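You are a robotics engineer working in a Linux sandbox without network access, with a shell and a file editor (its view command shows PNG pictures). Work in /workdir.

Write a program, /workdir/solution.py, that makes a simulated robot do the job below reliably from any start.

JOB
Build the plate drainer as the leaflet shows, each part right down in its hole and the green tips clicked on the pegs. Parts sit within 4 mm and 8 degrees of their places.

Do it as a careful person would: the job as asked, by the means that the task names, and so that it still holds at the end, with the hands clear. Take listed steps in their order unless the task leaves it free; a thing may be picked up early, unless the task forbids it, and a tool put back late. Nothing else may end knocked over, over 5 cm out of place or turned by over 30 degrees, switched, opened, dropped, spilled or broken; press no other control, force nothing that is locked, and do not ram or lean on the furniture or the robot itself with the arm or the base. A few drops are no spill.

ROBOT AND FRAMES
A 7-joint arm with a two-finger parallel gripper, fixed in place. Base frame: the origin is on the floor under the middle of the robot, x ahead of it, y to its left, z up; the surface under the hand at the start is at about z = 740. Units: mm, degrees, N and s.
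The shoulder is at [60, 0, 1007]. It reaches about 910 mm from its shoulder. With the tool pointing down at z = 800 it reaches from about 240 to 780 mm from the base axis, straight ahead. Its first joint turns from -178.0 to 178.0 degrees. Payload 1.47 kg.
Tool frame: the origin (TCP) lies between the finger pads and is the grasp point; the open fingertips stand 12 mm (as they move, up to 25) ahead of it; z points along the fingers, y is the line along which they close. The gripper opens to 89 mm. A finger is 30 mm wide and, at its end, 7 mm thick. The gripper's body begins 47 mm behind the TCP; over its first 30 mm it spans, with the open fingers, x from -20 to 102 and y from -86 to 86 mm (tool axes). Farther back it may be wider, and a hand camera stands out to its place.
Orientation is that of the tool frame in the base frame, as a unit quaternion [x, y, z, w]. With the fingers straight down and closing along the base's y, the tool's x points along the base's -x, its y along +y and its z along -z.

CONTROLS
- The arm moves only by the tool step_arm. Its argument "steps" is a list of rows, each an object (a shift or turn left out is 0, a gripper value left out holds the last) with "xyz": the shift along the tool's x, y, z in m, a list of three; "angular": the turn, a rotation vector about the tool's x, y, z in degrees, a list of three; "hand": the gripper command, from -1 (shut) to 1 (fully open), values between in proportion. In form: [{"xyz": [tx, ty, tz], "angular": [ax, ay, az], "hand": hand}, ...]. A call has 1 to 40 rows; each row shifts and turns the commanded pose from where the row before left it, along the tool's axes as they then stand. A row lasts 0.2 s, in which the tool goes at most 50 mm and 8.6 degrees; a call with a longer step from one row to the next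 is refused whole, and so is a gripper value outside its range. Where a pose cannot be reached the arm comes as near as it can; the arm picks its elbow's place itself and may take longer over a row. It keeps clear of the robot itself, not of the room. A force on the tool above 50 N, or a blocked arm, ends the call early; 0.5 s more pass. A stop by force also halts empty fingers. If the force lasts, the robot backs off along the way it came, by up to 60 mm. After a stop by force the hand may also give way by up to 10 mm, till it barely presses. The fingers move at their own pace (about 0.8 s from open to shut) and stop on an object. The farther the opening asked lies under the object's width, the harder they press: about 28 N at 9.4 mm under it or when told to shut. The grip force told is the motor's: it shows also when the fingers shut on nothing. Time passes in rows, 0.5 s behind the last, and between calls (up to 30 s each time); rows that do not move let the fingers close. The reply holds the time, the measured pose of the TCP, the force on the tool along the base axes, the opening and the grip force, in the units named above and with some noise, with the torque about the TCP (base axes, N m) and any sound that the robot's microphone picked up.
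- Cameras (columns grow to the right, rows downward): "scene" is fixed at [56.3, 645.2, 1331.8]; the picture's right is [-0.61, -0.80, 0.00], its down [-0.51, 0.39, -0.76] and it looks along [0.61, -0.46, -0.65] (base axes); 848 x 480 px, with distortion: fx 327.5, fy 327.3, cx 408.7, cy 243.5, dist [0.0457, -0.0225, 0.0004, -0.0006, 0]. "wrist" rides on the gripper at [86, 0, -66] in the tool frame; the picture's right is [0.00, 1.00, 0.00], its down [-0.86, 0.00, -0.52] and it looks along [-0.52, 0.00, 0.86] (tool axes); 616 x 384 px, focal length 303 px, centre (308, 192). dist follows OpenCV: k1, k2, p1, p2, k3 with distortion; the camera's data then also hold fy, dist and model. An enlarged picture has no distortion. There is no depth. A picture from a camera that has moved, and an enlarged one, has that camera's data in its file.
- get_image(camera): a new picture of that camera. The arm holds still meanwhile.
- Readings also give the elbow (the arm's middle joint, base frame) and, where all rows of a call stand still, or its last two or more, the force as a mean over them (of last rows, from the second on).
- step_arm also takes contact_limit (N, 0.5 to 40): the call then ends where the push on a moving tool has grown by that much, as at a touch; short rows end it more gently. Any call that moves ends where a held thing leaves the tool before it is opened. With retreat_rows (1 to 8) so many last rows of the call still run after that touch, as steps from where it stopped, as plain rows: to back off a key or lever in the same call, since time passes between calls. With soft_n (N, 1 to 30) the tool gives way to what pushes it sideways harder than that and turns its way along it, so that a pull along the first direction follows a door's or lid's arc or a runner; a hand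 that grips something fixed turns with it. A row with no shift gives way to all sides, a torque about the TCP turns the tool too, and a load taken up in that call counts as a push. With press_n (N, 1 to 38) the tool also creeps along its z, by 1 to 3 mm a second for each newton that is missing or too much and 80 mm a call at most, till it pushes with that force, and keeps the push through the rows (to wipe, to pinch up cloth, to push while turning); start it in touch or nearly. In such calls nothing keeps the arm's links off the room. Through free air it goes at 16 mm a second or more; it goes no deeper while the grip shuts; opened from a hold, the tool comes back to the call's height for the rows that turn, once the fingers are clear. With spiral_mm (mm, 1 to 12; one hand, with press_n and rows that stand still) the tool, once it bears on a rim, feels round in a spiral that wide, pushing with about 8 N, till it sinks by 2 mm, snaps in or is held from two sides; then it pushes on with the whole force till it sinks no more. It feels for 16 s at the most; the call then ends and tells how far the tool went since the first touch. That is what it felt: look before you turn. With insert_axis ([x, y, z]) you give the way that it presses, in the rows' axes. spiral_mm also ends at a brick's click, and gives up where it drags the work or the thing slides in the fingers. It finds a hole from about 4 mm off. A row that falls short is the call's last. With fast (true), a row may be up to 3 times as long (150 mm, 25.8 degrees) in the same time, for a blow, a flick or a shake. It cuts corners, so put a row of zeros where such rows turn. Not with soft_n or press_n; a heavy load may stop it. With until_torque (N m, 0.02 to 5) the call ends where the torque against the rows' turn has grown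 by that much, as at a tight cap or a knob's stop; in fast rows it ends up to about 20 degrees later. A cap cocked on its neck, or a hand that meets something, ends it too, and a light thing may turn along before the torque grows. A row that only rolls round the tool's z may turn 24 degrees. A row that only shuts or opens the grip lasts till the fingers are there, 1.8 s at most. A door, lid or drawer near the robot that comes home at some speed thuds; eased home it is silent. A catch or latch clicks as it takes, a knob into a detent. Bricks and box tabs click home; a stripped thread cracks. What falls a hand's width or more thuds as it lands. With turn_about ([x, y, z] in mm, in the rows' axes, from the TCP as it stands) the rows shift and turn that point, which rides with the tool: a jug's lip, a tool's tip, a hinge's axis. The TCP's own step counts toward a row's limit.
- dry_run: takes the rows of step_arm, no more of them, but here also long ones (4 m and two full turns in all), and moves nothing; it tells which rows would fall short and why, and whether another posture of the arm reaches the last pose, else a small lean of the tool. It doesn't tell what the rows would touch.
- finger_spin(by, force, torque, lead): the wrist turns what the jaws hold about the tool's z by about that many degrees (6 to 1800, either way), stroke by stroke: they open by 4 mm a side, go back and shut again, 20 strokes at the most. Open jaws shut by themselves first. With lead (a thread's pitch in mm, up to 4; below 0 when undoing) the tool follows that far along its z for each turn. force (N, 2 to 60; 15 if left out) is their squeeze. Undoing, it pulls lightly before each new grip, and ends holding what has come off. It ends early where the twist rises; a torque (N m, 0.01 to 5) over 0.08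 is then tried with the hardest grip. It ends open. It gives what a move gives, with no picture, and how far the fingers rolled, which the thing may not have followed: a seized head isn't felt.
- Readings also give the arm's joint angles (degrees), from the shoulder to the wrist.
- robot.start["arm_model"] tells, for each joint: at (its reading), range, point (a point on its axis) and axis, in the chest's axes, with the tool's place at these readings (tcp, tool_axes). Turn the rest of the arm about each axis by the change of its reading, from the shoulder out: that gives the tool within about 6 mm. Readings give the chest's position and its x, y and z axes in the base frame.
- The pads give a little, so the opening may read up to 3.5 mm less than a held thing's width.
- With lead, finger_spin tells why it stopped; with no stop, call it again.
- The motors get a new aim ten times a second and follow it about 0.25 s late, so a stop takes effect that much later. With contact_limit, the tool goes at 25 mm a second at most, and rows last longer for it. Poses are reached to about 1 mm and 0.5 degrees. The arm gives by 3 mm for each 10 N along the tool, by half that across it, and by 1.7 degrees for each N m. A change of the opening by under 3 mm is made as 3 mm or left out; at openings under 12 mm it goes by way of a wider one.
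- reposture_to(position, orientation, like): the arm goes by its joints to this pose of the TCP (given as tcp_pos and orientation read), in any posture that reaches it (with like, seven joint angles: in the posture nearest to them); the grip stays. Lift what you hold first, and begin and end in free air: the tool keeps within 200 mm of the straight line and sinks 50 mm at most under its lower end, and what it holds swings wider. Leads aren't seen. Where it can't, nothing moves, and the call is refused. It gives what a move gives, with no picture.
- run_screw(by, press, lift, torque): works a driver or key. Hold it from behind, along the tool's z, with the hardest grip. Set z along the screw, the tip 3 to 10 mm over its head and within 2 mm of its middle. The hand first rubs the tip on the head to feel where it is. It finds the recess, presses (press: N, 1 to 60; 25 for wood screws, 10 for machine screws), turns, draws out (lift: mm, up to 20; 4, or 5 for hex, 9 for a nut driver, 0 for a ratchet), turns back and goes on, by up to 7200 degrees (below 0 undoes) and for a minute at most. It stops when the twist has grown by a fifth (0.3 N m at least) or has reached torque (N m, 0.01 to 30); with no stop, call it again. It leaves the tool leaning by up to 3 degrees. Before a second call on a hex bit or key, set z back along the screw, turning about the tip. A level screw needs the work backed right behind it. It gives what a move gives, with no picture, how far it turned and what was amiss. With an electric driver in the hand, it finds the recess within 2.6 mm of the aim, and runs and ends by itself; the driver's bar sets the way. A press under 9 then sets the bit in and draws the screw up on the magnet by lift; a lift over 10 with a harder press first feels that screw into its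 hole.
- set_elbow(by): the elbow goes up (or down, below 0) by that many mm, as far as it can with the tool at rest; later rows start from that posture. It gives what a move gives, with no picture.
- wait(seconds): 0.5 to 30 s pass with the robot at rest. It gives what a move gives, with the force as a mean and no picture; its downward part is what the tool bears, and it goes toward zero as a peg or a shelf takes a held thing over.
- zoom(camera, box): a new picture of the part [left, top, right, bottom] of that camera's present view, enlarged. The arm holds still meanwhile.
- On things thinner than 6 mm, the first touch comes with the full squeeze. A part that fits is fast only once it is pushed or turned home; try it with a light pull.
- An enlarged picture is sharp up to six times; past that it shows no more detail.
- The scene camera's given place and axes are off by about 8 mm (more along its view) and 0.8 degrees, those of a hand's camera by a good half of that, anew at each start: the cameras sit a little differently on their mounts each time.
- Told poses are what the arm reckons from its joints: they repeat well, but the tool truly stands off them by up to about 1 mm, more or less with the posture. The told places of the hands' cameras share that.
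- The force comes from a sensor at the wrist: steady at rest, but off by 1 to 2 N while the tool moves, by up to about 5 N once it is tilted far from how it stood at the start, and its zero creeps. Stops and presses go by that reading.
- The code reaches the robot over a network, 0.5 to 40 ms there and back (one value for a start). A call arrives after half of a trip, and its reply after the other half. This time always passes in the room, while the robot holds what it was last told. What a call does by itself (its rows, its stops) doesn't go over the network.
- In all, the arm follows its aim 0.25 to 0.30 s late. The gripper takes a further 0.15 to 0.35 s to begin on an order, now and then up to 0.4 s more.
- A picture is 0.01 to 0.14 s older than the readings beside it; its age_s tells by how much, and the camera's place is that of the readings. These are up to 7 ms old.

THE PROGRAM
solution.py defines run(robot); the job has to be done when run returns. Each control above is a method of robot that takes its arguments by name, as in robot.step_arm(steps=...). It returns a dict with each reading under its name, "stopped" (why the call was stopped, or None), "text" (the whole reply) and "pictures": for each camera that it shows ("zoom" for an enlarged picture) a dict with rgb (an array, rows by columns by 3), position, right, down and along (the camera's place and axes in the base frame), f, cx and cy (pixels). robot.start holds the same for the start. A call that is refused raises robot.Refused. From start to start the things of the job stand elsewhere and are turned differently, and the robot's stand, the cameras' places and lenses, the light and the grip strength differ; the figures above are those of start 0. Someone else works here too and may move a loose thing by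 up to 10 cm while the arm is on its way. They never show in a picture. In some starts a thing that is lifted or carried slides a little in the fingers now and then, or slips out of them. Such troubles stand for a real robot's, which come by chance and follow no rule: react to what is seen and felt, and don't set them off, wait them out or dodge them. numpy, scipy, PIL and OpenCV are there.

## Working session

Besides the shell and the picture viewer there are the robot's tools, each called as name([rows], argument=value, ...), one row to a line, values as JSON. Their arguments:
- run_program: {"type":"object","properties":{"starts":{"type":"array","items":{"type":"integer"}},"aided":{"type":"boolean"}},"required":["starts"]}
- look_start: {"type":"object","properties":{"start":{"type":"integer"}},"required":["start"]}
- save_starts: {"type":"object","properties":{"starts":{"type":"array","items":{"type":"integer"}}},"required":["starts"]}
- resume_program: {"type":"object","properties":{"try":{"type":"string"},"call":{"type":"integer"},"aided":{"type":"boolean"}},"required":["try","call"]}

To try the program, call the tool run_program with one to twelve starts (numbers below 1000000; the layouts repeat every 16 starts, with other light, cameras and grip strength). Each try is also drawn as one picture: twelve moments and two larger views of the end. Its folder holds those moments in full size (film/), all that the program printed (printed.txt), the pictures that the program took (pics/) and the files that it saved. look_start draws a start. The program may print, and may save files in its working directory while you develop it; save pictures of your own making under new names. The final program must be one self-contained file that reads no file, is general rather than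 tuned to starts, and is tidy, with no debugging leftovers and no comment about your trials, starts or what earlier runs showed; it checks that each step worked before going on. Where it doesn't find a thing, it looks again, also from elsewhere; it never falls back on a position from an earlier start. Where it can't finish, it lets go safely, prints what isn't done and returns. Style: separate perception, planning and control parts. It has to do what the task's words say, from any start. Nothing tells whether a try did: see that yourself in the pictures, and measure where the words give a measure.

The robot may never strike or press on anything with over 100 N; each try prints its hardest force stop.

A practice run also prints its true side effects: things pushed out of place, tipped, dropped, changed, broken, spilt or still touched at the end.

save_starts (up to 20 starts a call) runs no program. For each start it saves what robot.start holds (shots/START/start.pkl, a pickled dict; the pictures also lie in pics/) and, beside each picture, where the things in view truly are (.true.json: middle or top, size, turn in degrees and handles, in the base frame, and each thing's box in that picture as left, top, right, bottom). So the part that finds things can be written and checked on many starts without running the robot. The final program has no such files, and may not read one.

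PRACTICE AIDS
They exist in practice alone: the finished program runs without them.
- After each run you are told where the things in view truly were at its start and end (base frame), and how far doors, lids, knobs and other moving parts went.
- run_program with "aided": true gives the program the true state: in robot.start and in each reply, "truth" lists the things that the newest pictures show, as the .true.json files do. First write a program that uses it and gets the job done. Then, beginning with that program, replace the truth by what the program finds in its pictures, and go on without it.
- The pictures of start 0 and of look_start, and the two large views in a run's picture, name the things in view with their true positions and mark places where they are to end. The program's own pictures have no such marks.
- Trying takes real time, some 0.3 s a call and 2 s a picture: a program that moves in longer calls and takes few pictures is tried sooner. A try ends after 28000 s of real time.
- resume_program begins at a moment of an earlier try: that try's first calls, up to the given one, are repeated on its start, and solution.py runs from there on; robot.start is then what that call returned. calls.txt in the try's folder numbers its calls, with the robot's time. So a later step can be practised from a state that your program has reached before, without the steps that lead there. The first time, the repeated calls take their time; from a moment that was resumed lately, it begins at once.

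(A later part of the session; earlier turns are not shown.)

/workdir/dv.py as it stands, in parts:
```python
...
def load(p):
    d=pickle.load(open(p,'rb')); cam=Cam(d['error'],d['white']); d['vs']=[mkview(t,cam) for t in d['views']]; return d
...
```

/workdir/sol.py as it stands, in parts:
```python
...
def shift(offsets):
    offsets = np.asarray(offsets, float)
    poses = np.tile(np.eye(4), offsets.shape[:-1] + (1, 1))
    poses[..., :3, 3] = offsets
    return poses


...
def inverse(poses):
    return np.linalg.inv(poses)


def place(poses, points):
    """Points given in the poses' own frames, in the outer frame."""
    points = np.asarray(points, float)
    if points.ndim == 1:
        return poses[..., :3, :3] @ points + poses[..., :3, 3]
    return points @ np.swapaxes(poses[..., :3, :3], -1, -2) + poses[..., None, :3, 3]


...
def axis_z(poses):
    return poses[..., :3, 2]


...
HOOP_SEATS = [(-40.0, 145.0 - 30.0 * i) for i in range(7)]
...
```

run_program(starts=[100,101,102,103,104,105,106,107,108,109,110,111])

```text
start 100: the program ran to its end; ended at 764 s after 457 calls; force stops 0; side effects: none; picture: runs/031_start100/film.png
truly, at the start (base frame, mm): tall plate hoop middle [93.0, 671.0, 804.0], turned -45.0 degrees; tall plate hoop middle [140.0, 624.0, 804.0], turned -45.0 degrees; tall plate hoop middle [163.0, 601.0, 804.0], turned -45.0 degrees; tall plate hoop middle [210.0, 554.0, 804.0], turned -45.0 degrees; low saucer hoop middle [119.0, 645.0, 788.0], turned -45.0 degrees; low saucer hoop middle [189.0, 575.0, 788.0], turned -45.0 degrees; low saucer hoop middle [235.0, 528.0, 788.0], turned -45.0 degrees; glass peg middle [513.0, 187.0, 807.0], turned -45.0 degrees; glass peg middle [552.0, 148.0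, 807.0], turned -45.0 degrees; glass peg middle [592.0, 108.0, 807.0], turned -45.0 degrees; glass peg middle [631.0, 69.0, 807.0], turned -45.0 degrees; cutlery pot middle [592.0, 261.0, 797.0], turned 106.0 degrees; pot drain insert middle [720.0, 246.0, 809.0], turned -57.0 degrees; peg tip middle [398.0, 101.0, 751.0], turned 157.0 degrees; peg tip middle [499.0, 107.0, 761.0], turned -98.0 degrees; peg tip middle [501.0, -4.0, 749.0], turned -53.0 degrees
truly, at the end (base frame, mm): tall plate hoop middle [325.0, 396.0, 812.0], turned -45.0 degrees; tall plate hoop middle [303.0, 417.0, 812.0], turned -45.0 degrees; tall plate hoop middle [280.0, 441.0, 812.0], turned -45.0 degrees; tall plate hoop middle [260.0, 461.0, 812.0], turned -45.0 degrees; low saucer hoop middle [389.0, 332.0, 796.0], turned -45.0 degrees; low saucer hoop middle [368.0, 354.0, 796.0], turned -45.0 degrees; low saucer hoop middle [347.0, 374.0, 796.0], turned 135.0 degrees; glass peg middle [356.0, 518.0, 815.0], turned -6.0 degrees; glass peg middle [412.0, 462.0, 815.0], turned -107.0 degrees; glass peg middle [469.0, 405.0, 815.0], turned -6.0 degrees; glass peg middle [526.0, 348.0, 815.0], turned 80.0 degrees; cutlery pot middle [445.0, 275.0, 805.0], turned -50.0 degrees; pot drain insert middle [444.0, 274.0, 821.0], turned 68.0 degrees; peg tip middle [412.0, 462.0, 872.0], turned 70.0 degrees; peg tip middle [469.0, 405.0, 871.0], turned -12.0 degrees; peg tip middle [356.0, 518.0, 872.0], turned -135.0 degrees
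The plate drainer is built.  insert {'SHORT': 1, 'press 4 ': 13, 'press 7 ': 4, 'check q': 34, 'snap': 4}
cpu 52 calls 457

start 101: the program ran to its end; ended at 638 s after 420 calls; force stops 0; side effects: none; picture: runs/031_start101/film.png
truly, at the start (base frame, mm): tall plate hoop middle [440.0, 559.0, 804.0], turned -90.0 degrees; tall plate hoop middle [440.0, 493.0, 804.0], turned -90.0 degrees; tall plate hoop middle [440.0, 460.0, 804.0], turned -90.0 degrees; tall plate hoop middle [440.0, 394.0, 804.0], turned -90.0 degrees; low saucer hoop middle [440.0, 522.0, 788.0], turned -90.0 degrees; low saucer hoop middle [440.0, 423.0, 788.0], turned -90.0 degrees; low saucer hoop middle [440.0, 357.0, 788.0], turned -90.0 degrees; glass peg middle [395.0, -80.0, 807.0], turned -90.0 degrees; glass peg middle [395.0, -136.0, 807.0], turned -90.0 degrees; glass peg middle [395.0, -192.0, 807.0], turned -90.0 degrees; glass peg middle [395.0, -248.0, 807.0], turned -90.0 degrees; cutlery pot middle [507.0, -186.0, 797.0], turned 89.0 degrees; pot drain insert middle [594.0, -136.0, 809.0], turned -162.0 degrees; peg tip middle [312.0, 0.0, 761.0], turned 146.0 degrees; peg tip middle [357.0, -101.0, 761.0], turned 136.0 degrees; peg tip middle [272.0, -202.0, 761.0], turned -18.0 degrees
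truly, at the end (base frame, mm): tall plate hoop middle [410.0, 200.0, 812.0], turned -90.0 degrees; tall plate hoop middle [410.0, 234.0, 812.0], turned -90.0 degrees; tall plate hoop middle [411.0, 260.0, 812.0], turned -90.0 degrees; tall plate hoop middle [410.0, 294.0, 812.0], turned -90.0 degrees; low saucer hoop middle [410.0, 112.0, 796.0], turned -90.0 degrees; low saucer hoop middle [410.0, 140.0, 796.0], turned -90.0 degrees; low saucer hoop middle [410.0, 172.0, 796.0], turned 90.0 degrees; glass peg middle [518.0, 265.0, 815.0], turned 41.0 degrees; glass peg middle [518.0, 185.0, 815.0], turned -46.0 degrees; glass peg middle [518.0, 105.0, 815.0], turned -42.0 degrees; glass peg middle [518.0, 25.0, 815.0], turned -46.0 degrees; cutlery pot middle [411.0, 31.0, 805.0], turned 23.0 degrees; pot drain insert middle [411.0, 31.0, 821.0], turned -142.0 degrees; peg tip middle [518.0, 265.0, 872.0], turned -179.0 degrees; peg tip middle [518.0, 185.0, 871.0], turned 167.0 degrees; peg tip middle [518.0, 105.0, 872.0], turned 44.0 degrees
The plate drainer is built.  insert {'relocate': 1, 'press 4 ': 13, 'press 7 ': 4, 'check q': 34, 'snap': 4}
cpu 45 calls 420

start 102: the program ran to its end; ended at 711 s after 434 calls; force stops 0; side effects: none; picture: runs/031_start102/film.png
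truly, at the start (base frame, mm): tall plate hoop middle [22.0, 741.0, 804.0], turned -45.0 degrees; tall plate hoop middle [69.0, 695.0, 804.0], turned -45.0 degrees; tall plate hoop middle [92.0, 671.0, 804.0], turned -45.0 degrees; tall plate hoop middle [139.0, 625.0, 804.0], turned -45.0 degrees; low saucer hoop middle [48.0, 716.0, 788.0], turned -45.0 degrees; low saucer hoop middle [118.0, 646.0, 788.0], turned -45.0 degrees; low saucer hoop middle [165.0, 599.0, 788.0], turned -45.0 degrees; glass peg middle [442.0, 258.0, 807.0], turned -45.0 degrees; glass peg middle [482.0, 218.0, 807.0], turned -45.0 degrees; glass peg middle [521.0, 179.0, 807.0], turned -45.0 degrees; glass peg middle [561.0, 139.0, 807.0], turned -45.0 degrees; cutlery pot middle [565.0, 306.0, 797.0], turned -150.0 degrees; pot drain insert middle [696.0, 432.0, 756.0], turned 130.0 degrees; peg tip middle [345.0, 238.0, 761.0], turned -74.0 degrees; peg tip middle [409.0, 126.0, 761.0], turned 70.0 degrees; peg tip middle [495.0, 158.0, 761.0], turned 49.0 degrees
truly, at the end (base frame, mm): tall plate hoop middle [254.0, 467.0, 812.0], turned -45.0 degrees; tall plate hoop middle [231.0, 491.0, 812.0], turned -45.0 degrees; tall plate hoop middle [214.0, 508.0, 812.0], turned -45.0 degrees; tall plate hoop middle [191.0, 530.0, 812.0], turned -45.0 degrees; low saucer hoop middle [319.0, 403.0, 796.0], turned -45.0 degrees; low saucer hoop middle [296.0, 424.0, 796.0], turned -45.0 degrees; low saucer hoop middle [274.0, 447.0, 796.0], turned 135.0 degrees; glass peg middle [285.0, 589.0, 815.0], turned -17.0 degrees; glass peg middle [455.0, 419.0, 815.0], turned 134.0 degrees; cutlery pot middle [375.0, 347.0, 805.0], turned -127.0 degrees; pot drain insert middle [374.0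, 348.0, 821.0], turned 74.0 degrees; peg tip middle [285.0, 589.0, 872.0], turned -30.0 degrees; peg tip middle [342.0, 532.0, 872.0], turned 107.0 degrees; peg tip middle [398.0, 476.0, 872.0], turned 99.0 degrees; peg tip middle [455.0, 419.0, 872.0], turned -96.0 degrees; drainer base middle [322.0, 456.0, 763.0], turned -45.0 degrees
The plate drainer is built.  insert {'press 4 ': 13, 'press 7 ': 4, 'check q': 34, 'snap': 4}
cpu 84 calls 434

start 103: the program ran to its end; ended at 628 s after 409 calls; force stops 0; side effects: none; picture: runs/031_start103/film.png
truly, at the start (base frame, mm): tall plate hoop middle [22.0, 741.0, 804.0], turned -45.0 degrees; tall plate hoop middle [69.0, 695.0, 804.0], turned -45.0 degrees; tall plate hoop middle [92.0, 671.0, 804.0], turned -45.0 degrees; tall plate hoop middle [139.0, 625.0, 804.0], turned -45.0 degrees; low saucer hoop middle [48.0, 716.0, 788.0], turned -45.0 degrees; low saucer hoop middle [118.0, 646.0, 788.0], turned -45.0 degrees; low saucer hoop middle [165.0, 599.0, 788.0], turned -45.0 degrees; glass peg middle [442.0, 258.0, 807.0], turned -45.0 degrees; glass peg middle [482.0, 218.0, 807.0], turned -45.0 degrees; glass peg middle [521.0, 179.0, 807.0], turned -45.0 degrees; glass peg middle [561.0, 139.0, 807.0], turned -45.0 degrees; cutlery pot middle [514.0, 302.0, 797.0], turned -38.0 degrees; pot drain insert middle [625.0, 304.0, 809.0], turned 119.0 degrees; peg tip middle [312.0, 257.0, 761.0], turned 86.0 degrees; peg tip middle [425.0, 210.0, 761.0], turned -124.0 degrees; peg tip middle [507.0, 135.0, 761.0], turned -102.0 degrees
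truly, at the end (base frame, mm): tall plate hoop middle [257.0, 465.0, 812.0], turned -45.0 degrees; tall plate hoop middle [231.0, 490.0, 812.0], turned -45.0 degrees; tall plate hoop middle [215.0, 507.0, 812.0], turned -45.0 degrees; tall plate hoop middle [193.0, 529.0, 812.0], turned -45.0 degrees; low saucer hoop middle [319.0, 403.0, 796.0], turned -45.0 degrees; low saucer hoop middle [298.0, 424.0, 796.0], turned -45.0 degrees; low saucer hoop middle [276.0, 445.0, 796.0], turned 135.0 degrees; glass peg middle [285.0, 588.0, 815.0], turned 120.0 degrees; glass peg middle [342.0, 532.0, 815.0], turned 129.0 degrees; glass peg middle [398.0, 476.0, 815.0], turned 133.0 degrees; glass peg middle [455.0, 419.0, 815.0], turned -27.0 degrees; cutlery pot middle [375.0, 346.0, 805.0], turned -33.0 degrees; pot drain insert middle [374.0, 346.0, 821.0], turned -3.0 degrees; peg tip middle [285.0, 588.0, 872.0], turned 102.0 degrees; peg tip middle [342.0, 532.0, 872.0], turned -141.0 degrees; peg tip middle [398.0, 476.0, 872.0], turned -51.0 degrees
The plate drainer is built.  insert {'SHORT': 2, 'press 4 ': 13, 'press 7 ': 4, 'check q': 34, 'snap': 4}
cpu 37 calls 409

start 104: the program ran to its end; ended at 816 s after 523 calls; force stops 0; side effects: none; picture: runs/031_start104/film.png
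truly, at the start (base frame, mm): tall plate hoop middle [93.0, 741.0, 804.0], turned -45.0 degrees; tall plate hoop middle [140.0, 695.0, 804.0], turned -45.0 degrees; tall plate hoop middle [163.0, 671.0, 804.0], turned -45.0 degrees; tall plate hoop middle [210.0, 625.0, 804.0], turned -45.0 degrees; low saucer hoop middle [119.0, 716.0, 788.0], turned -45.0 degrees; low saucer hoop middle [189.0, 646.0, 788.0], turned -45.0 degrees; low saucer hoop middle [235.0, 599.0, 788.0], turned -45.0 degrees; glass peg middle [513.0, 258.0, 807.0], turned -45.0 degrees; glass peg middle [552.0, 218.0, 807.0], turned -45.0 degrees; glass peg middle [592.0, 179.0, 807.0], turned -45.0 degrees; glass peg middle [631.0, 139.0, 807.0], turned -45.0 degrees; cutlery pot middle [651.0, 354.0, 797.0], turned 13.0 degrees; pot drain insert middle [736.0, 306.0, 809.0], turned -1.0 degrees; peg tip middle [451.0, 236.0, 761.0], turned -35.0 degrees; peg tip middle [507.0, 190.0, 761.0], turned -63.0 degrees; peg tip middle [523.0, 97.0, 761.0], turned 73.0 degrees
truly, at the end (base frame, mm): tall plate hoop middle [325.0, 466.0, 812.0], turned -45.0 degrees; tall plate hoop middle [301.0, 490.0, 812.0], turned -45.0 degrees; tall plate hoop middle [286.0, 507.0, 812.0], turned -45.0 degrees; tall plate hoop middle [262.0, 531.0, 812.0], turned -45.0 degrees; low saucer hoop middle [389.0, 403.0, 796.0], turned -45.0 degrees; low saucer hoop middle [368.0, 424.0, 796.0], turned -45.0 degrees; low saucer hoop middle [345.0, 447.0, 796.0], turned 135.0 degrees; glass peg middle [355.0, 589.0, 815.0], turned 175.0 degrees; glass peg middle [412.0, 533.0, 815.0], turned -179.0 degrees; glass peg middle [469.0, 476.0, 815.0], turned -62.0 degrees; glass peg middle [525.0, 420.0, 815.0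], turned -178.0 degrees; cutlery pot middle [445.0, 347.0, 805.0], turned 65.0 degrees; pot drain insert middle [445.0, 346.0, 821.0], turned 28.0 degrees; peg tip middle [355.0, 589.0, 872.0], turned -21.0 degrees; peg tip middle [412.0, 533.0, 872.0], turned -138.0 degrees; peg tip middle [469.0, 476.0, 872.0], turned 180.0 degrees
The plate drainer is built.  insert {'relocate': 3, 'fingertips': 1, 'press 4 ': 14, 'press 7 ': 6, 'check q': 38, 'snap': 4, 'left the': 1}
cpu 66 calls 523

start 105: the program ran to its end; ended at 668 s after 435 calls; force stops 0; side effects: none; picture: runs/031_start105/film.png
truly, at the start (base frame, mm): tall plate hoop middle [-13.0, 777.0, 804.0], turned -45.0 degrees; tall plate hoop middle [34.0, 730.0, 804.0], turned -45.0 degrees; tall plate hoop middle [57.0, 707.0, 804.0], turned -45.0 degrees; tall plate hoop middle [104.0, 660.0, 804.0], turned -45.0 degrees; low saucer hoop middle [13.0, 751.0, 788.0], turned -45.0 degrees; low saucer hoop middle [83.0, 681.0, 788.0], turned -45.0 degrees; low saucer hoop middle [129.0, 634.0, 788.0], turned -45.0 degrees; glass peg middle [407.0, 293.0, 807.0], turned -45.0 degrees; glass peg middle [446.0, 254.0, 807.0], turned -45.0 degrees; glass peg middle [486.0, 214.0, 807.0], turned -45.0 degrees; glass peg middle [525.0, 175.0, 807.0], turned -45.0 degrees; cutlery pot middle [527.0, 405.0, 797.0], turned -13.0 degrees; pot drain insert middle [580.0, 290.0, 809.0], turned -45.0 degrees; peg tip middle [274.0, 267.0, 761.0], turned -48.0 degrees; peg tip middle [327.0, 175.0, 751.0], turned 91.0 degrees; peg tip middle [450.0, 200.0, 761.0], turned -139.0 degrees
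truly, at the end (base frame, mm): tall plate hoop middle [217.0, 505.0, 812.0], turned -45.0 degrees; tall plate hoop middle [196.0, 526.0, 812.0], turned -45.0 degrees; tall plate hoop middle [177.0, 544.0, 812.0], turned -45.0 degrees; tall plate hoop middle [153.0, 568.0, 812.0], turned -45.0 degrees; low saucer hoop middle [261.0, 459.0, 796.0], turned -45.0 degrees; low saucer hoop middle [240.0, 481.0, 796.0], turned -45.0 degrees; low saucer hoop middle [282.0, 440.0, 796.0], turned 135.0 degrees; glass peg middle [306.0, 568.0, 815.0], turned -13.0 degrees; glass peg middle [363.0, 511.0, 815.0], turned -15.0 degrees; glass peg middle [420.0, 454.0, 815.0], turned -15.0 degrees; cutlery pot middle [339.0, 382.0, 805.0], turned 110.0 degrees; pot drain insert middle [338.0, 382.0, 821.0], turned -31.0 degrees; peg tip middle [250.0, 624.0, 871.0], turned 42.0 degrees; peg tip middle [306.0, 568.0, 872.0], turned 48.0 degrees; peg tip middle [363.0, 511.0, 872.0], turned 19.0 degrees; peg tip middle [420.0, 454.0, 872.0], turned 49.0 degrees
The plate drainer is built.  insert {'relocate': 1, 'press 4 ': 13, 'press 7 ': 4, 'check q': 34, 'snap': 4}
cpu 49 calls 435

start 106: the program ran to its end; ended at 749 s after 461 calls; force stops 0; side effects: none; picture: runs/031_start106/film.png
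truly, at the start (base frame, mm): tall plate hoop middle [93.0, 741.0, 804.0], turned -45.0 degrees; tall plate hoop middle [140.0, 695.0, 804.0], turned -45.0 degrees; tall plate hoop middle [163.0, 671.0, 804.0], turned -45.0 degrees; tall plate hoop middle [210.0, 625.0, 804.0], turned -45.0 degrees; low saucer hoop middle [119.0, 716.0, 788.0], turned -45.0 degrees; low saucer hoop middle [189.0, 646.0, 788.0], turned -45.0 degrees; low saucer hoop middle [235.0, 599.0, 788.0], turned -45.0 degrees; glass peg middle [513.0, 258.0, 807.0], turned -45.0 degrees; glass peg middle [552.0, 218.0, 807.0], turned -45.0 degrees; glass peg middle [592.0, 179.0, 807.0], turned -45.0 degrees; glass peg middle [631.0, 139.0, 807.0], turned -45.0 degrees; cutlery pot middle [615.0, 325.0, 797.0], turned -45.0 degrees; pot drain insert middle [765.0, 445.0, 756.0], turned -46.0 degrees; peg tip middle [417.0, 197.0, 761.0], turned 140.0 degrees; peg tip middle [474.0, 116.0, 761.0], turned 119.0 degrees; peg tip middle [520.0, 87.0, 761.0], turned -166.0 degrees
truly, at the end (base frame, mm): tall plate hoop middle [325.0, 466.0, 812.0], turned -45.0 degrees; tall plate hoop middle [302.0, 491.0, 812.0], turned -45.0 degrees; tall plate hoop middle [281.0, 512.0, 812.0], turned -45.0 degrees; tall plate hoop middle [262.0, 531.0, 812.0], turned -45.0 degrees; low saucer hoop middle [389.0, 404.0, 796.0], turned -45.0 degrees; low saucer hoop middle [368.0, 425.0, 796.0], turned -45.0 degrees; low saucer hoop middle [347.0, 445.0, 796.0], turned 135.0 degrees; glass peg middle [356.0, 589.0, 815.0], turned -52.0 degrees; glass peg middle [412.0, 533.0, 815.0], turned -82.0 degrees; glass peg middle [469.0, 476.0, 815.0], turned 8.0 degrees; glass peg middle [525.0, 419.0,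 815.0], turned 66.0 degrees; cutlery pot middle [445.0, 346.0, 805.0], turned 139.0 degrees; pot drain insert middle [444.0, 346.0, 821.0], turned 171.0 degrees; peg tip middle [356.0, 589.0, 872.0], turned -139.0 degrees; peg tip middle [412.0, 533.0, 872.0], turned 92.0 degrees; peg tip middle [469.0, 476.0, 871.0], turned 120.0 degrees
The plate drainer is built.  insert {'relocate': 1, 'press 4 ': 13, 'press 7 ': 4, 'check q': 34, 'snap': 4}
cpu 81 calls 461

start 107: the program ran to its end; ended at 627 s after 412 calls; force stops 0; side effects: none; picture: runs/031_start107/film.png
truly, at the start (base frame, mm): tall plate hoop middle [164.0, 671.0, 804.0], turned -45.0 degrees; tall plate hoop middle [210.0, 624.0, 804.0], turned -45.0 degrees; tall plate hoop middle [234.0, 601.0, 804.0], turned -45.0 degrees; tall plate hoop middle [280.0, 554.0, 804.0], turned -45.0 degrees; low saucer hoop middle [190.0, 645.0, 788.0], turned -45.0 degrees; low saucer hoop middle [260.0, 575.0, 788.0], turned -45.0 degrees; low saucer hoop middle [306.0, 528.0, 788.0], turned -45.0 degrees; glass peg middle [583.0, 187.0, 807.0], turned -45.0 degrees; glass peg middle [623.0, 148.0, 807.0], turned -45.0 degrees; glass peg middle [663.0, 108.0, 807.0], turned -45.0 degrees; glass peg middle [702.0, 69.0, 807.0], turned -45.0 degrees; cutlery pot middle [634.0, 252.0, 797.0], turned -133.0 degrees; pot drain insert middle [730.0, 158.0, 809.0], turned 161.0 degrees; peg tip middle [427.0, 123.0, 749.0], turned -47.0 degrees; peg tip middle [547.0, 49.0, 761.0], turned 67.0 degrees; peg tip middle [622.0, 29.0, 761.0], turned 133.0 degrees
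truly, at the end (base frame, mm): tall plate hoop middle [396.0, 395.0, 812.0], turned -45.0 degrees; tall plate hoop middle [373.0, 420.0, 812.0], turned -45.0 degrees; tall plate hoop middle [354.0, 439.0, 812.0], turned -45.0 degrees; tall plate hoop middle [331.0, 462.0, 812.0], turned -45.0 degrees; low saucer hoop middle [460.0, 332.0, 796.0], turned -45.0 degrees; low saucer hoop middle [437.0, 355.0, 796.0], turned -45.0 degrees; low saucer hoop middle [416.0, 376.0, 796.0], turned 135.0 degrees; glass peg middle [427.0, 518.0, 815.0], turned -11.0 degrees; glass peg middle [483.0, 462.0, 815.0], turned -139.0 degrees; glass peg middle [540.0, 405.0, 815.0], turned -6.0 degrees; glass peg middle [596.0, 348.0, 815.0], turned -25.0 degrees; cutlery pot middle [516.0, 277.0, 805.0], turned -79.0 degrees; pot drain insert middle [515.0, 277.0, 821.0], turned 178.0 degrees; peg tip middle [596.0, 348.0, 872.0], turned 165.0 degrees; peg tip middle [427.0, 518.0, 872.0], turned -31.0 degrees; peg tip middle [483.0, 462.0, 871.0], turned 167.0 degrees
The plate drainer is built.  insert {'press 4 ': 13, 'press 7 ': 4, 'check q': 34, 'snap': 4}
cpu 38 calls 412

start 108: the program ran to its end; ended at 592 s after 392 calls; force stops 0; side effects: none; picture: runs/031_start108/film.png
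truly, at the start (base frame, mm): tall plate hoop middle [490.0, 559.0, 804.0], turned -90.0 degrees; tall plate hoop middle [490.0, 493.0, 804.0], turned -90.0 degrees; tall plate hoop middle [490.0, 460.0, 804.0], turned -90.0 degrees; tall plate hoop middle [490.0, 394.0, 804.0], turned -90.0 degrees; low saucer hoop middle [490.0, 522.0, 788.0], turned -90.0 degrees; low saucer hoop middle [490.0, 423.0, 788.0], turned -90.0 degrees; low saucer hoop middle [490.0, 357.0, 788.0], turned -90.0 degrees; glass peg middle [445.0, -80.0, 807.0], turned -90.0 degrees; glass peg middle [445.0, -136.0, 807.0], turned -90.0 degrees; glass peg middle [445.0, -192.0, 807.0], turned -90.0 degrees; glass peg middle [445.0, -248.0, 807.0], turned -90.0 degrees; cutlery pot middle [574.0, -86.0, 797.0], turned -73.0 degrees; pot drain insert middle [528.0, -221.0, 809.0], turned -179.0 degrees; peg tip middle [392.0, -118.0, 761.0], turned 94.0 degrees; peg tip middle [408.0, -163.0, 761.0], turned 163.0 degrees; peg tip middle [352.0, -198.0, 761.0], turned -153.0 degrees
truly, at the end (base frame, mm): tall plate hoop middle [461.0, 201.0, 812.0], turned -90.0 degrees; tall plate hoop middle [461.0, 229.0, 812.0], turned -90.0 degrees; tall plate hoop middle [461.0, 260.0, 812.0], turned -90.0 degrees; tall plate hoop middle [460.0, 294.0, 812.0], turned -90.0 degrees; low saucer hoop middle [461.0, 109.0, 796.0], turned -90.0 degrees; low saucer hoop middle [461.0, 140.0, 796.0], turned -90.0 degrees; low saucer hoop middle [460.0, 170.0, 796.0], turned 90.0 degrees; glass peg middle [568.0, 265.0, 815.0], turned -47.0 degrees; glass peg middle [568.0, 185.0, 815.0], turned -43.0 degrees; glass peg middle [568.0, 105.0, 815.0], turned -53.0 degrees; glass peg middle [568.0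, 25.0, 815.0], turned -58.0 degrees; cutlery pot middle [460.0, 31.0, 805.0], turned -51.0 degrees; pot drain insert middle [460.0, 30.0, 821.0], turned 16.0 degrees; peg tip middle [568.0, 265.0, 872.0], turned -171.0 degrees; peg tip middle [568.0, 185.0, 872.0], turned -123.0 degrees; peg tip middle [568.0, 105.0, 872.0], turned -63.0 degrees
The plate drainer is built.  insert {'press 4 ': 13, 'press 7 ': 4, 'check q': 34, 'snap': 4}
cpu 35 calls 392

start 109: the program ran to its end; ended at 719 s after 447 calls; force stops 0; side effects: none; picture: runs/031_start109/film.png
truly, at the start (base frame, mm): tall plate hoop middle [490.0, 558.0, 804.0], turned -90.0 degrees; tall plate hoop middle [490.0, 492.0, 804.0], turned -90.0 degrees; tall plate hoop middle [490.0, 459.0, 804.0], turned -90.0 degrees; tall plate hoop middle [490.0, 393.0, 804.0], turned -90.0 degrees; low saucer hoop middle [490.0, 522.0, 788.0], turned -90.0 degrees; low saucer hoop middle [490.0, 423.0, 788.0], turned -90.0 degrees; low saucer hoop middle [490.0, 357.0, 788.0], turned -90.0 degrees; glass peg middle [445.0, -80.0, 807.0], turned -90.0 degrees; glass peg middle [445.0, -136.0, 807.0], turned -90.0 degrees; glass peg middle [445.0, -192.0, 807.0], turned -90.0 degrees; glass peg middle [445.0, -248.0, 807.0], turned -90.0 degrees; cutlery pot middle [636.0, -194.0, 797.0], turned -93.0 degrees; pot drain insert middle [596.0, -72.0, 809.0], turned 63.0 degrees; peg tip middle [294.0, -21.0, 749.0], turned -87.0 degrees; peg tip middle [305.0, -122.0, 751.0], turned -166.0 degrees; peg tip middle [332.0, -215.0, 761.0], turned 89.0 degrees
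truly, at the end (base frame, mm): tall plate hoop middle [461.0, 204.0, 812.0], turned -90.0 degrees; tall plate hoop middle [460.0, 230.0, 812.0], turned -90.0 degrees; tall plate hoop middle [460.0, 260.0, 812.0], turned -90.0 degrees; tall plate hoop middle [461.0, 290.0, 812.0], turned -90.0 degrees; low saucer hoop middle [460.0, 110.0, 796.0], turned -90.0 degrees; low saucer hoop middle [461.0, 139.0, 796.0], turned -90.0 degrees; low saucer hoop middle [460.0, 170.0, 796.0], turned 90.0 degrees; glass peg middle [568.0, 265.0, 815.0], turned 31.0 degrees; glass peg middle [568.0, 185.0, 815.0], turned 32.0 degrees; glass peg middle [568.0, 105.0, 815.0], turned 45.0 degrees; glass peg middle [568.0, 25.0, 815.0], turned -87.0 degrees; cutlery pot middle [461.0, 30.0, 805.0], turned -117.0 degrees; pot drain insert middle [461.0, 30.0, 821.0], turned 36.0 degrees; peg tip middle [568.0, 25.0, 872.0], turned 180.0 degrees; peg tip middle [568.0, 265.0, 872.0], turned -137.0 degrees; peg tip middle [568.0, 185.0, 872.0], turned -148.0 degrees
The plate drainer is built.  insert {'SHORT': 1, 'press 4 ': 13, 'press 7 ': 4, 'check q': 34, 'snap': 4}
cpu 72 calls 447

start 110: the program ran to its end; ended at 601 s after 415 calls; force stops 0; side effects: none; picture: runs/031_start110/film.png
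truly, at the start (base frame, mm): tall plate hoop middle [22.0, 671.0, 804.0], turned -45.0 degrees; tall plate hoop middle [69.0, 624.0, 804.0], turned -45.0 degrees; tall plate hoop middle [92.0, 601.0, 804.0], turned -45.0 degrees; tall plate hoop middle [139.0, 554.0, 804.0], turned -45.0 degrees; low saucer hoop middle [48.0, 645.0, 788.0], turned -45.0 degrees; low saucer hoop middle [118.0, 575.0, 788.0], turned -45.0 degrees; low saucer hoop middle [165.0, 528.0, 788.0], turned -45.0 degrees; glass peg middle [442.0, 187.0, 807.0], turned -45.0 degrees; glass peg middle [482.0, 148.0, 807.0], turned -45.0 degrees; glass peg middle [521.0, 108.0, 807.0], turned -45.0 degrees; glass peg middle [561.0, 69.0, 807.0], turned -45.0 degrees; cutlery pot middle [564.0, 311.0, 797.0], turned -128.0 degrees; pot drain insert middle [633.0, 217.0, 809.0], turned -72.0 degrees; peg tip middle [351.0, 175.0, 761.0], turned -51.0 degrees; peg tip middle [386.0, 71.0, 761.0], turned -140.0 degrees; peg tip middle [482.0, 100.0, 761.0], turned 120.0 degrees
truly, at the end (base frame, mm): tall plate hoop middle [252.0, 399.0, 812.0], turned -45.0 degrees; tall plate hoop middle [234.0, 417.0, 812.0], turned -45.0 degrees; tall plate hoop middle [214.0, 438.0, 812.0], turned -45.0 degrees; tall plate hoop middle [192.0, 460.0, 812.0], turned -45.0 degrees; low saucer hoop middle [319.0, 333.0, 796.0], turned -45.0 degrees; low saucer hoop middle [298.0, 354.0, 796.0], turned -45.0 degrees; low saucer hoop middle [276.0, 375.0, 796.0], turned 135.0 degrees; glass peg middle [285.0, 518.0, 815.0], turned -13.0 degrees; glass peg middle [341.0, 462.0, 815.0], turned 1.0 degrees; glass peg middle [398.0, 405.0, 815.0], turned -10.0 degrees; glass peg middle [455.0, 349.0, 815.0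], turned -9.0 degrees; cutlery pot middle [375.0, 276.0, 805.0], turned 80.0 degrees; pot drain insert middle [374.0, 275.0, 821.0], turned 148.0 degrees; peg tip middle [285.0, 518.0, 872.0], turned -103.0 degrees; peg tip middle [341.0, 462.0, 872.0], turned -108.0 degrees; peg tip middle [398.0, 405.0, 872.0], turned 61.0 degrees
The plate drainer is built.  insert {'press 4 ': 13, 'press 7 ': 4, 'check q': 34, 'snap': 4}
cpu 33 calls 415

start 111: the program ran to its end; ended at 597 s after 406 calls; force stops 0; side effects: none; picture: runs/031_start111/film.png
truly, at the start (base frame, mm): tall plate hoop middle [58.0, 635.0, 804.0], turned -45.0 degrees; tall plate hoop middle [104.0, 589.0, 804.0], turned -45.0 degrees; tall plate hoop middle [128.0, 565.0, 804.0], turned -45.0 degrees; tall plate hoop middle [174.0, 519.0, 804.0], turned -45.0 degrees; low saucer hoop middle [83.0, 610.0, 788.0], turned -45.0 degrees; low saucer hoop middle [153.0, 540.0, 788.0], turned -45.0 degrees; low saucer hoop middle [200.0, 493.0, 788.0], turned -45.0 degrees; glass peg middle [477.0, 152.0, 807.0], turned -45.0 degrees; glass peg middle [517.0, 112.0, 807.0], turned -45.0 degrees; glass peg middle [557.0, 73.0, 807.0], turned -45.0 degrees; glass peg middle [596.0, 33.0, 807.0], turned -45.0 degrees; cutlery pot middle [580.0, 249.0, 797.0], turned 118.0 degrees; pot drain insert middle [712.0, 190.0, 809.0], turned 99.0 degrees; peg tip middle [339.0, 114.0, 761.0], turned 149.0 degrees; peg tip middle [424.0, 64.0, 761.0], turned 30.0 degrees; peg tip middle [479.0, 27.0, 761.0], turned -121.0 degrees
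truly, at the end (base frame, mm): tall plate hoop middle [290.0, 361.0, 812.0], turned -45.0 degrees; tall plate hoop middle [270.0, 381.0, 812.0], turned -45.0 degrees; tall plate hoop middle [247.0, 404.0, 812.0], turned -45.0 degrees; tall plate hoop middle [227.0, 424.0, 812.0], turned -45.0 degrees; low saucer hoop middle [353.0, 299.0, 796.0], turned -45.0 degrees; low saucer hoop middle [333.0, 318.0, 796.0], turned -45.0 degrees; low saucer hoop middle [311.0, 340.0, 796.0], turned 135.0 degrees; glass peg middle [320.0, 483.0, 815.0], turned -8.0 degrees; glass peg middle [377.0, 426.0, 815.0], turned -8.0 degrees; glass peg middle [434.0, 369.0, 815.0], turned -7.0 degrees; glass peg middle [490.0, 313.0, 815.0], turned 95.0 degrees; cutlery pot middle [410.0, 241.0, 805.0], turned 117.0 degrees; pot drain insert middle [411.0, 241.0, 821.0], turned -42.0 degrees; peg tip middle [320.0, 483.0, 872.0], turned 164.0 degrees; peg tip middle [377.0, 426.0, 872.0], turned -165.0 degrees; peg tip middle [434.0, 369.0, 872.0], turned -82.0 degrees
The plate drainer is built.  insert {'press 4 ': 13, 'press 7 ': 4, 'check q': 34, 'snap': 4}
cpu 38 calls 406
```

```bash
cd /workdir; python3 - <<'P'
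import json,glob
t=json.load(open(glob.glob('shots/5/pics/*wrist.true.json')[0]))
print(type(t), t.keys() if isinstance(t,dict) else '')
T=t.get('things',t) if isinstance(t,dict) else t
for x in T[:3]: print(x)
if isinstance(t,dict):
    for k,v in t.items():
        if k!='things': print(k,str(v)[:1500])
P
tail -3 runs/031_start101/calls.txt; ls runs/031_start101/film; grep -A12 "== hoop" runs/031_start101/log.txt | grep "check q" | awk 'NR%2==0'
```

```text
<class 'dict'> dict_keys(['time_s', 'things'])
{'name': 'tall plate hoop', 'centre': [440.0, 558.0, 804.0], 'size': [6.0, 88.0, 109.0], 'yaw': -90.0, 'tilt': 4, 'foot_top_z': [750.0, 859.0]}
{'name': 'tall plate hoop', 'centre': [440.0, 492.0, 804.0], 'size': [6.0, 88.0, 109.0], 'yaw': -90.0, 'tilt': 4, 'foot_top_z': [750.0, 859.0], 'box': [610, 122, 616, 129]}
{'name': 'tall plate hoop', 'centre': [440.0, 459.0, 804.0], 'size': [6.0, 88.0, 109.0], 'yaw': -90.0, 'tilt': 4, 'foot_top_z': [750.0, 859.0], 'box': [575, 41, 616, 141]}
time_s 0.0
418 636.4 s step_arm
419 636.4 s zoom
420 638.4 s step_arm
00_0s.png
01_24s.png
02_71s.png
03_95s.png
04_121s.png
05_155s.png
06_209s.png
07_262s.png
08_324s.png
09_404s.png
10_531s.png
11_638s.png
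  check q 0.87 off [-0.13  1.82 -0.67] tilt 2.5
  check q 0.90 off [ 0.15 -0.18 -0.24] tilt 0.1
  check q 0.88 off [-0.37  2.55  0.26] tilt 3.2
  check q 0.84 off [-0.22  0.19 -1.05] tilt 0.3
  check q 0.93 off [-0.87  1.96 -0.8 ] tilt 3.6
  check q 0.91 off [-0.42  0.04 -2.7 ] tilt 0.4
  check q 0.92 off [-0.2   2.36 -0.87] tilt 4.1
```

View /workdir/runs/031_start101/film.png

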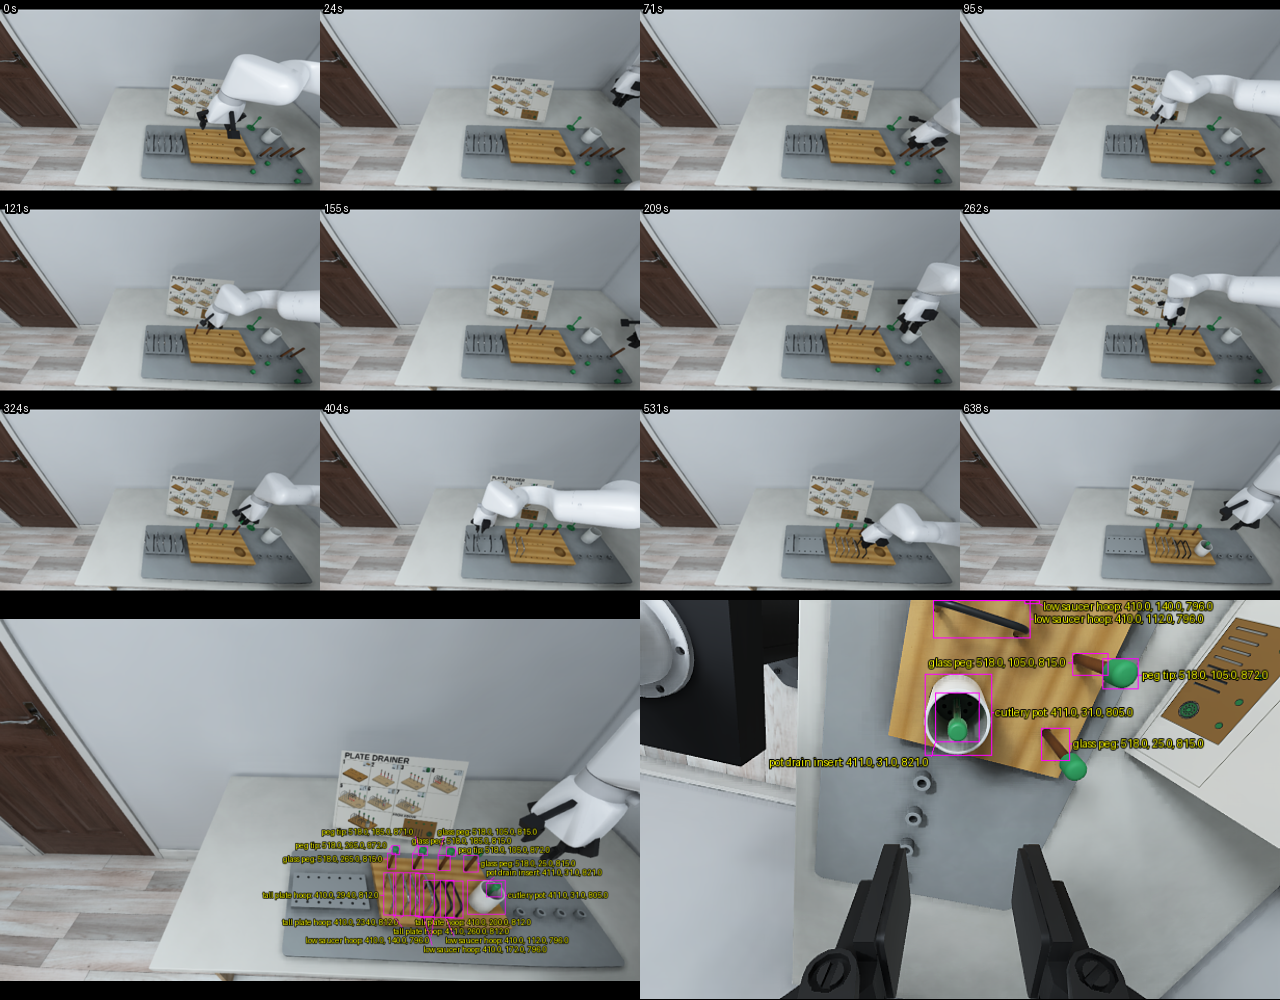

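```bash
cd /workdir; cat > tmp/t74.py <<'P'
import numpy as np
D={100:([(325,396),(303,417),(280,441),(260,461)],[(389,332),(368,354),(347,374)],[(356,518),(412,462),(469,405),(526,348)]),
101:([(410,200),(410,234),(411,260),(410,294)],[(410,112),(410,140),(410,172)],[(518,265),(518,185),(518,105),(518,25)]),
102:([(254,467),(231,491),(214,508),(191,530)],[(319,403),(296,424),(274,447)],[(285,589),(342,532),(398,476),(455,419)]),
103:([(257,465),(231,490),(215,507),(193,529)],[(319,403),(298,424),(276,445)],[(285,588),(342,532),(398,476),(455,419)]),
104:([(325,466),(301,490),(286,507),(262,531)],[(389,403),(368,424),(345,447)],[(355,589),(412,533),(469,476),(525,420)]),
105:([(217,505),(196,526),(177,544),(153,568)],[(282,440),(261,459),(240,481)],[(250,624),(306,568),(363,511),(420,454)]),
106:([(325,466),(302,491),(281,512),(262,531)],[(389,404),(368,425),(347,445)],[(356,589),(412,533),(469,476),(525,419)]),
107:([(396,395),(373,420),(354,439),(331,462)],[(460,332),(437,355),(416,376)],[(427,518),(483,462),(540,405),(596,348)]),
108:([(461,201),(461,229),(461,260),(460,294)],[(461,109),(461,140),(460,170)],[(568,265),(568,185),(568,105),(568,25)]),
109:([(461,204),(460,230),(460,260),(461,290)],[(460,110),(461,139),(460,170)],[(568,265),(568,185),(568,105),(568,25)]),
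110:([(252,399),(234,417),(214,438),(192,460)],[(319,333),(298,354),(276,375)],[(285,518),(341,462),(398,405),(455,349)]),
111:([(290,361),(270,381),(247,404),(227,424)],[(353,299),(333,318),(311,340)],[(320,483),(377,426),(434,369),(490,313)])}
for s,(T,L,P) in D.items():
    P=np.array(P,float); v=P[0]-P[3]; a=np.radians(45*round(np.degrees(np.arctan2(v[1],v[0]))/45)); v=np.array([np.cos(a),np.sin(a)]); u=np.array([v[1],-v[0]]); c=P.mean(0)-68*u
    print(s,'tall dv',((np.array(T)-c)@v-[55,85,115,145]).round(1),'du',((np.array(T)-c)@u+40).round(1),'low dv',((np.array(L)-c)@v-[-35,-5,25]).round(1))
P
python3 tmp/t74.py; for s in 103 104 108 109; do echo $s $(grep -A14 "== hoop [1-4]" runs/031_start$s/log.txt | grep "check q" | awk 'NR%2==0' | sed 's/check q//; s/  */ /g' | head -4| tr '\n' '|'); done
```

```text
100 tall dv [0.5 0.9 4.1 2.4] du [-0.2 -0.9 -0.2 -0.2] low dv [-0.   0.4 -0.6]
101 tall dv [0. 4. 0. 4.] du [ 0. -0.  1. -0.] low dv [ 2. -0.  2.]
102 tall dv [ 0.9  4.1 -1.9 -0. ] du [-0.2  0.5  0.5 -0.2] low dv [-0.4  0.8  2.6]
103 tall dv [-2.5  3.6 -3.1 -2. ] du [ 0.7 -0.   0.7  0.7] low dv [-0.2 -0.5 -0.1]
104 tall dv [-0.7  3.2 -4.2 -0.2] du [-0.7 -0.7  0.7  0.7] low dv [-0.5 -0.8  1.7]
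105 tall dv [ 4.   3.7 -0.1  3.8] du [ 0.5  0.5 -0.2 -0.2] low dv [2.1 0.4 0.8]
106 tall dv [-0.4  3.6  3.3  0.1] du [-0.7  0.7  0.7  0.7] low dv [ 0.5  0.2 -0.8]
107 tall dv [-0.4  3.6  0.4  3. ] du [-0.7  0.7  0.7  0.7] low dv [-0.2  2.3  2. ]
108 tall dv [ 1. -1.  0.  4.] du [ 1.  1.  1. -0.] low dv [-1. -0. -0.]
109 tall dv [4. 0. 0. 0.] du [ 1. -0. -0.  1.] low dv [ 0. -1. -0.]
110 tall dv [ 3.9 -0.7 -1.7 -0.6] du [0.3 0.3 1.1 1.1] low dv [-0.2 -0.5 -0.1]
111 tall dv [ 0.5 -1.2  1.3 -0.4] du [0.5 0.5 0.5 0.5] low dv [ 2.1 -0.3  0.8]
103 0.79 off [-0.38 -1.44 -2.6 ] tilt 1.6| 0.84 off [-0.17 -2.27 -1.71] tilt 2.6| 0.86 off [-0.55 3.07 0. ] tilt 3.8| 0.85 off [ 0.03 -3.03 -2.02] tilt 3.6|
104 0.81 off [0.54 0.24 0.2 ] tilt 0.2| 0.86 off [ 0.35 -2.58 -0.4 ] tilt 3.5| 0.88 off [-0.56 2.65 0.84] tilt 3.1| 0.86 off [-0.24 -0.24 1.03] tilt 0.1|
108 0.84 off [0.45 3.71 0.6 ] tilt 3.7| 0.79 off [0.69 0.28 0.17] tilt 0.1| 0.82 off [ 0.38 -0.66 -0.68] tilt 1.3| 0.79 off [ 0.65 0.83 -0.2 ] tilt 0.2|
109 0.84 off [ 0.26 0.05 -1.1 ] tilt 0.2| 0.88 off [-0.24 -0.74 -0.17] tilt 0.1| 0.82 off [ 0.09 -0.02 -0.36] tilt 0.1| 0.89 off [0.37 2.8 0.05] tilt 3.2|
```

```bash
cd /workdir; cat > tmp/t75.py <<'P'
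from dv import *
import re,sys
from scipy.spatial.transform import Rotation as Ro
def P(r):
    p=shift(r['tcp_pos']); p[:3,:3]=Ro.from_quat(r['orientation']).as_matrix(); return p
rows=[]
for run in sorted(glob.glob('runs/%s_start*'%sys.argv[1])):
    tr=pickle.load(open(run+'/trace.pkl','rb'))
    for h in range(1,5):
        S=sorted(glob.glob(run+'/o*_hoop%d_seat.pkl'%h)); C=sorted(glob.glob(run+'/o*_hoop%d_check.pkl'%h))
        if not S or not C: continue
        d=pickle.load(open(S[-1],'rb')); c=pickle.load(open(C[-1],'rb'))
        intool=inverse(d['tool'])@d['items'][0][1]; B=d['items'][1][1]; home=B@shift((*HOOP_SEATS[h-1],-18.5))
        T=[t for t in tr if t[1]=='hoop %d'%h]
        i=max(k for k,t in enumerate(T) if 'steps' in t[2] and t[2]['steps'][0].get('hand',-1)>-.95)
        j=max(k for k,t in enumerate(T[:i]) if t[2].get('press_n',0)>5)
        bar=lambda t:place(inverse(home)@P(t[3])@intool,105*Z)-105*Z
        foot=place(inverse(home)@P(T[i-1][3])@intool,0*Z)
        ch=inverse(home)@c['items'][0][1]; lean=np.degrees(np.arcsin(ch[1,2]))
        F=home[:3,:3].T@(np.array(T[i-1][3]['mean force'])-T[i+1][3]['wrist_force'])
        tz=home[:3,:3].T@axis_z(d['tool'])
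        rows.append((lean,run[9:],h,bar(T[j]).round(1),bar(T[i-1]).round(1),bar(T[i])[1].round(1),foot[1].round(1),F.round(1),tz.round(1)))
for r in sorted(rows,key=lambda r:r[0]): print('%.1f'%r[0],*r[1:])
P
python3 tmp/t75.py 031 | sed 's/  */ /g'
```

```text
-3.6 start103 4 [-0.3 1. -0.8] [-0.2 0.3 -0.4] 0.4 0.4 [-0.2 -0.2 0.7] [-0. 0.3 -0.9]
-3.5 start104 2 [0.7 0.2 0.7] [0.5 0.1 0.7] -0.0 0.6 [-0.2 -0.1 0.6] [ 0. 0.3 -0.9]
-2.6 start103 2 [ 0. 1.2 -0.4] [-0. 0.3 -0.3] 0.2 0.5 [-0.1 0.1 0.5] [-0. 0.3 -0.9]
-2.2 start102 2 [ 0.5 0.6 -0.6] [ 0.4 -0.2 -0.8] -0.3 -0.3 [-0.2 0. 0.8] [-0. 0.3 -0.9]
-1.8 start110 2 [ 0.4 0.8 -0.9] [ 0.3 0.1 -0.8] 0.1 0.2 [-0.1 -0. 0.5] [ 0. 0.3 -0.9]
-1.6 start111 3 [-0.1 0.5 -2.9] [-0.2 -0. -2.9] 0.1 -0.0 [-0.4 0.2 0.8] [ 0. 0.3 -0.9]
-1.6 start103 1 [ 0.1 0.9 -1.1] [ 0.2 -0. -1. ] -0.0 -0.2 [-0. 0. 0.8] [ 0. 0.3 -0.9]
-1.3 start108 3 [0.2 0.5 0.3] [0.1 0.5 0.3] 0.3 0.9 [0.3 0.1 0.7] [ 0. 0.3 -0.9]
-0.6 start111 1 [ 0.2 0.9 -0.8] [-0.2 0.3 -0.7] 0.1 -0.1 [-0. 0.4 1.7] [-0. -0.3 -0.9]
-0.3 start110 1 [-0.1 0.9 -1.3] [-0.3 -0.2 -1.4] -0.4 -0.1 [-0.4 0.2 2.4] [ 0. -0.3 -0.9]
-0.1 start107 2 [ 0.5 -0.3 -0.8] [ 0.6 -0.2 -0.8] 0.0 -0.6 [-0.5 0.2 1.5] [ 0. 0.3 -0.9]
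-0.0 start107 4 [ 0.7 -0.6 -0.2] [-0.7 -0.7 -0.2] -0.7 -0.7 [0.2 0.2 1.6] [ 0. 0.3 -0.9]
-0.0 start105 2 [ 0.3 1.4 -0.2] [-0.4 -0.4 -0.4] -0.3 -0.1 [0.1 0.5 0.8] [ 0. 0.3 -0.9]
0.0 start102 1 [ 0.4 0.3 -0.8] [ 0.3 -0.1 -0.8] 0.0 0.0 [-0. -0. 0.7] [ 0. 0.3 -0.9]
0.0 start104 4 [0.8 0.1 0.5] [-0.2 -0.2 0.6] -0.0 -0.4 [-0. 0. 2.4] [ 0. 0.5 -0.8]
0.1 start101 2 [ 0.3 0.9 -0.2] [0.5 0.3 0. ] 0.3 0.4 [ 0.3 -0.5 0.4] [ 0. 0.3 -0.9]
0.1 start110 3 [-0. 0.3 -3.8] [-0. 0.1 -3.7] 0.1 -0.5 [-0.6 -0.3 0.2] [ 0. 0.3 -0.9]
0.1 start108 2 [0.5 1. 0.5] [0.4 0.3 0.4] 0.3 0.2 [-0.7 0. 0.9] [ 0. 0.3 -0.9]
0.1 start100 4 [0.5 0.8 0. ] [-0.3 0.4 -0.2] 0.4 0.6 [-0.5 -0.1 0.2] [ 0. 0.3 -0.9]
0.1 start104 1 [0.7 1.1 0.3] [ 0.4 -0.2 0.5] -0.1 0.3 [-0.3 -0. 0.8] [-0. 0.3 -0.9]
0.1 start109 2 [1. 0.7 0.2] [ 0.3 -0.3 0.4] -0.3 -0.5 [0.2 0.3 1.4] [ 0. 0.3 -0.9]
0.1 start109 1 [0.8 0.5 0.1] [0.7 0.2 0. ] 0.2 0.5 [ 0. -0.4 1.5] [-0. 0.3 -0.9]
0.1 start109 3 [0.9 0.7 1.7] [0.4 0.1 1.6] 0.1 0.1 [ 0.3 -0.3 0.9] [ 0. 0.3 -0.9]
0.1 start111 4 [ 0.6 0.8 -0.4] [ 0.5 0.7 -0.4] 0.2 0.7 [-0.2 0.1 0.9] [-0. 0.3 -0.9]
0.2 start108 4 [ 0.2 0.6 -0.1] [ 0.2 0.3 -0.1] 0.3 0.6 [-1.2 0.1 1.4] [ 0. 0.3 -0.9]
0.2 start106 4 [0.3 0.5 0.1] [-0.4 0.1 -0.1] 0.1 0.4 [ 0.7 -0.1 1.1] [ 0. 0.5 -0.8]
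0.3 start101 4 [ 0.7 0.3 -0. ] [ 0.3 -0.3 -0.1] -0.3 -0.3 [ 0.4 -0.5 0.4] [ 0. 0.3 -0.9]
0.3 start100 3 [0.7 0.3 0.2] [-0.3 0.5 0.3] 0.5 0.4 [-0.4 0.1 0.6] [-0. 0.3 -0.9]
0.4 start106 1 [0.7 0.4 0.6] [ 0.7 -0.9 0.4] -0.9 -0.9 [-0.3 -0.2 0.2] [ 0. 0.3 -0.9]
1.4 start107 1 [ 0.5 1.2 -0.7] [ 0.1 0.8 -0.5] 0.7 0.8 [-0.2 -0.3 0.6] [-0. -0.3 -0.9]
1.4 start102 4 [0.2 0.4 0. ] [ 0.2 -0.2 0.1] -0.2 -0.0 [-0.1 -0.2 0.8] [-0. 0.5 -0.8]
1.6 start111 2 [ 0.8 -0.3 -0.4] [ 0.5 -0. -0.4] -0.1 0.1 [-0.1 0.1 0.9] [-0. 0.3 -0.9]
1.8 start100 1 [0.5 0.5 0.1] [-0.3 0.3 0. ] 0.5 0.5 [-0.6 0.1 1.1] [ 0. -0.3 -0.9]
2.3 start105 1 [0.6 1.6 0.1] [0. 0.6 0.1] 0.2 0.6 [-0.5 -0.3 0.6] [ 0. 0.3 -0.9]
2.5 start101 1 [ 0.1 0.6 -0.7] [ 0.3 -0. -0.4] -0.2 -0.2 [-0.2 -0.1 0.3] [-0. -0.3 -0.9]
2.5 start107 3 [ 0.6 0. -1.1] [ 0.4 0.1 -1. ] 0.1 0.3 [0.2 0.1 1.2] [ 0. 0.3 -0.9]
2.7 start105 3 [0.3 0.8 0.3] [ 0.5 -0.2 0.2] -0.2 0.1 [0.1 0.2 0.4] [ 0. 0.5 -0.8]
3.0 start106 2 [0. 0.9 0.5] [-0. 0.3 0.5] 0.1 0.3 [-0.1 -0.4 0.3] [-0. 0.3 -0.9]
3.0 start104 3 [0.6 0.3 0.9] [-0.1 -0.1 0.7] -0.2 -0.2 [ 0.7 -0. 0.6] [ 0. 0.3 -0.9]
3.2 start101 3 [ 0.6 0.8 -0.2] [0.4 0.7 0. ] 0.6 0.6 [ 0.2 0.5 -0.2] [-0. 0.3 -0.9]
3.2 start109 4 [ 0.4 0.1 -0.2] [ 0.4 -0.3 -0.1] -0.2 -0.3 [-0.7 0.3 1.9] [-0. 0.3 -0.9]
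3.3 start105 4 [ 0.5 0.1 -0.1] [ 0.1 -0.4 0.1] -0.7 -0.2 [-0.1 0.1 0.4] [ 0. 0.5 -0.8]
3.6 start102 3 [ 0.9 1.3 -0.8] [ 0.5 0.2 -0.8] 0.2 0.1 [-0.1 -0. 0.4] [ 0. 0.3 -0.9]
3.7 start108 1 [ 0.3 1.2 -0.1] [ 0.2 0.1 -0.2] -0.0 0.1 [-0.6 0.4 0.8] [-0. 0.3 -0.9]
3.7 start110 4 [ 0.6 0.5 -0.3] [-0.1 -0.2 -0.3] -0.3 -0.2 [0.2 0.1 0.2] [ 0. 0.3 -0.9]
3.8 start103 3 [ 0.1 1.1 -0.6] [-1.1 -0.1 -0.6] -0.1 -0.6 [ 0.3 -0.1 0.7] [ 0. 0.3 -0.9]
4.4 start100 2 [ 0.7 0.4 -0.1] [ 0. -0.3 0.1] -0.3 -0.3 [ 0.3 -0.1 1. ] [ 0. 0.3 -0.9]
4.5 start106 3 [ 0.4 0.5 -0.2] [ 0.3 -0.6 -0.3] -0.6 -0.3 [-0.2 -0.1 0.6] [ 0. 0.3 -0.9]
```

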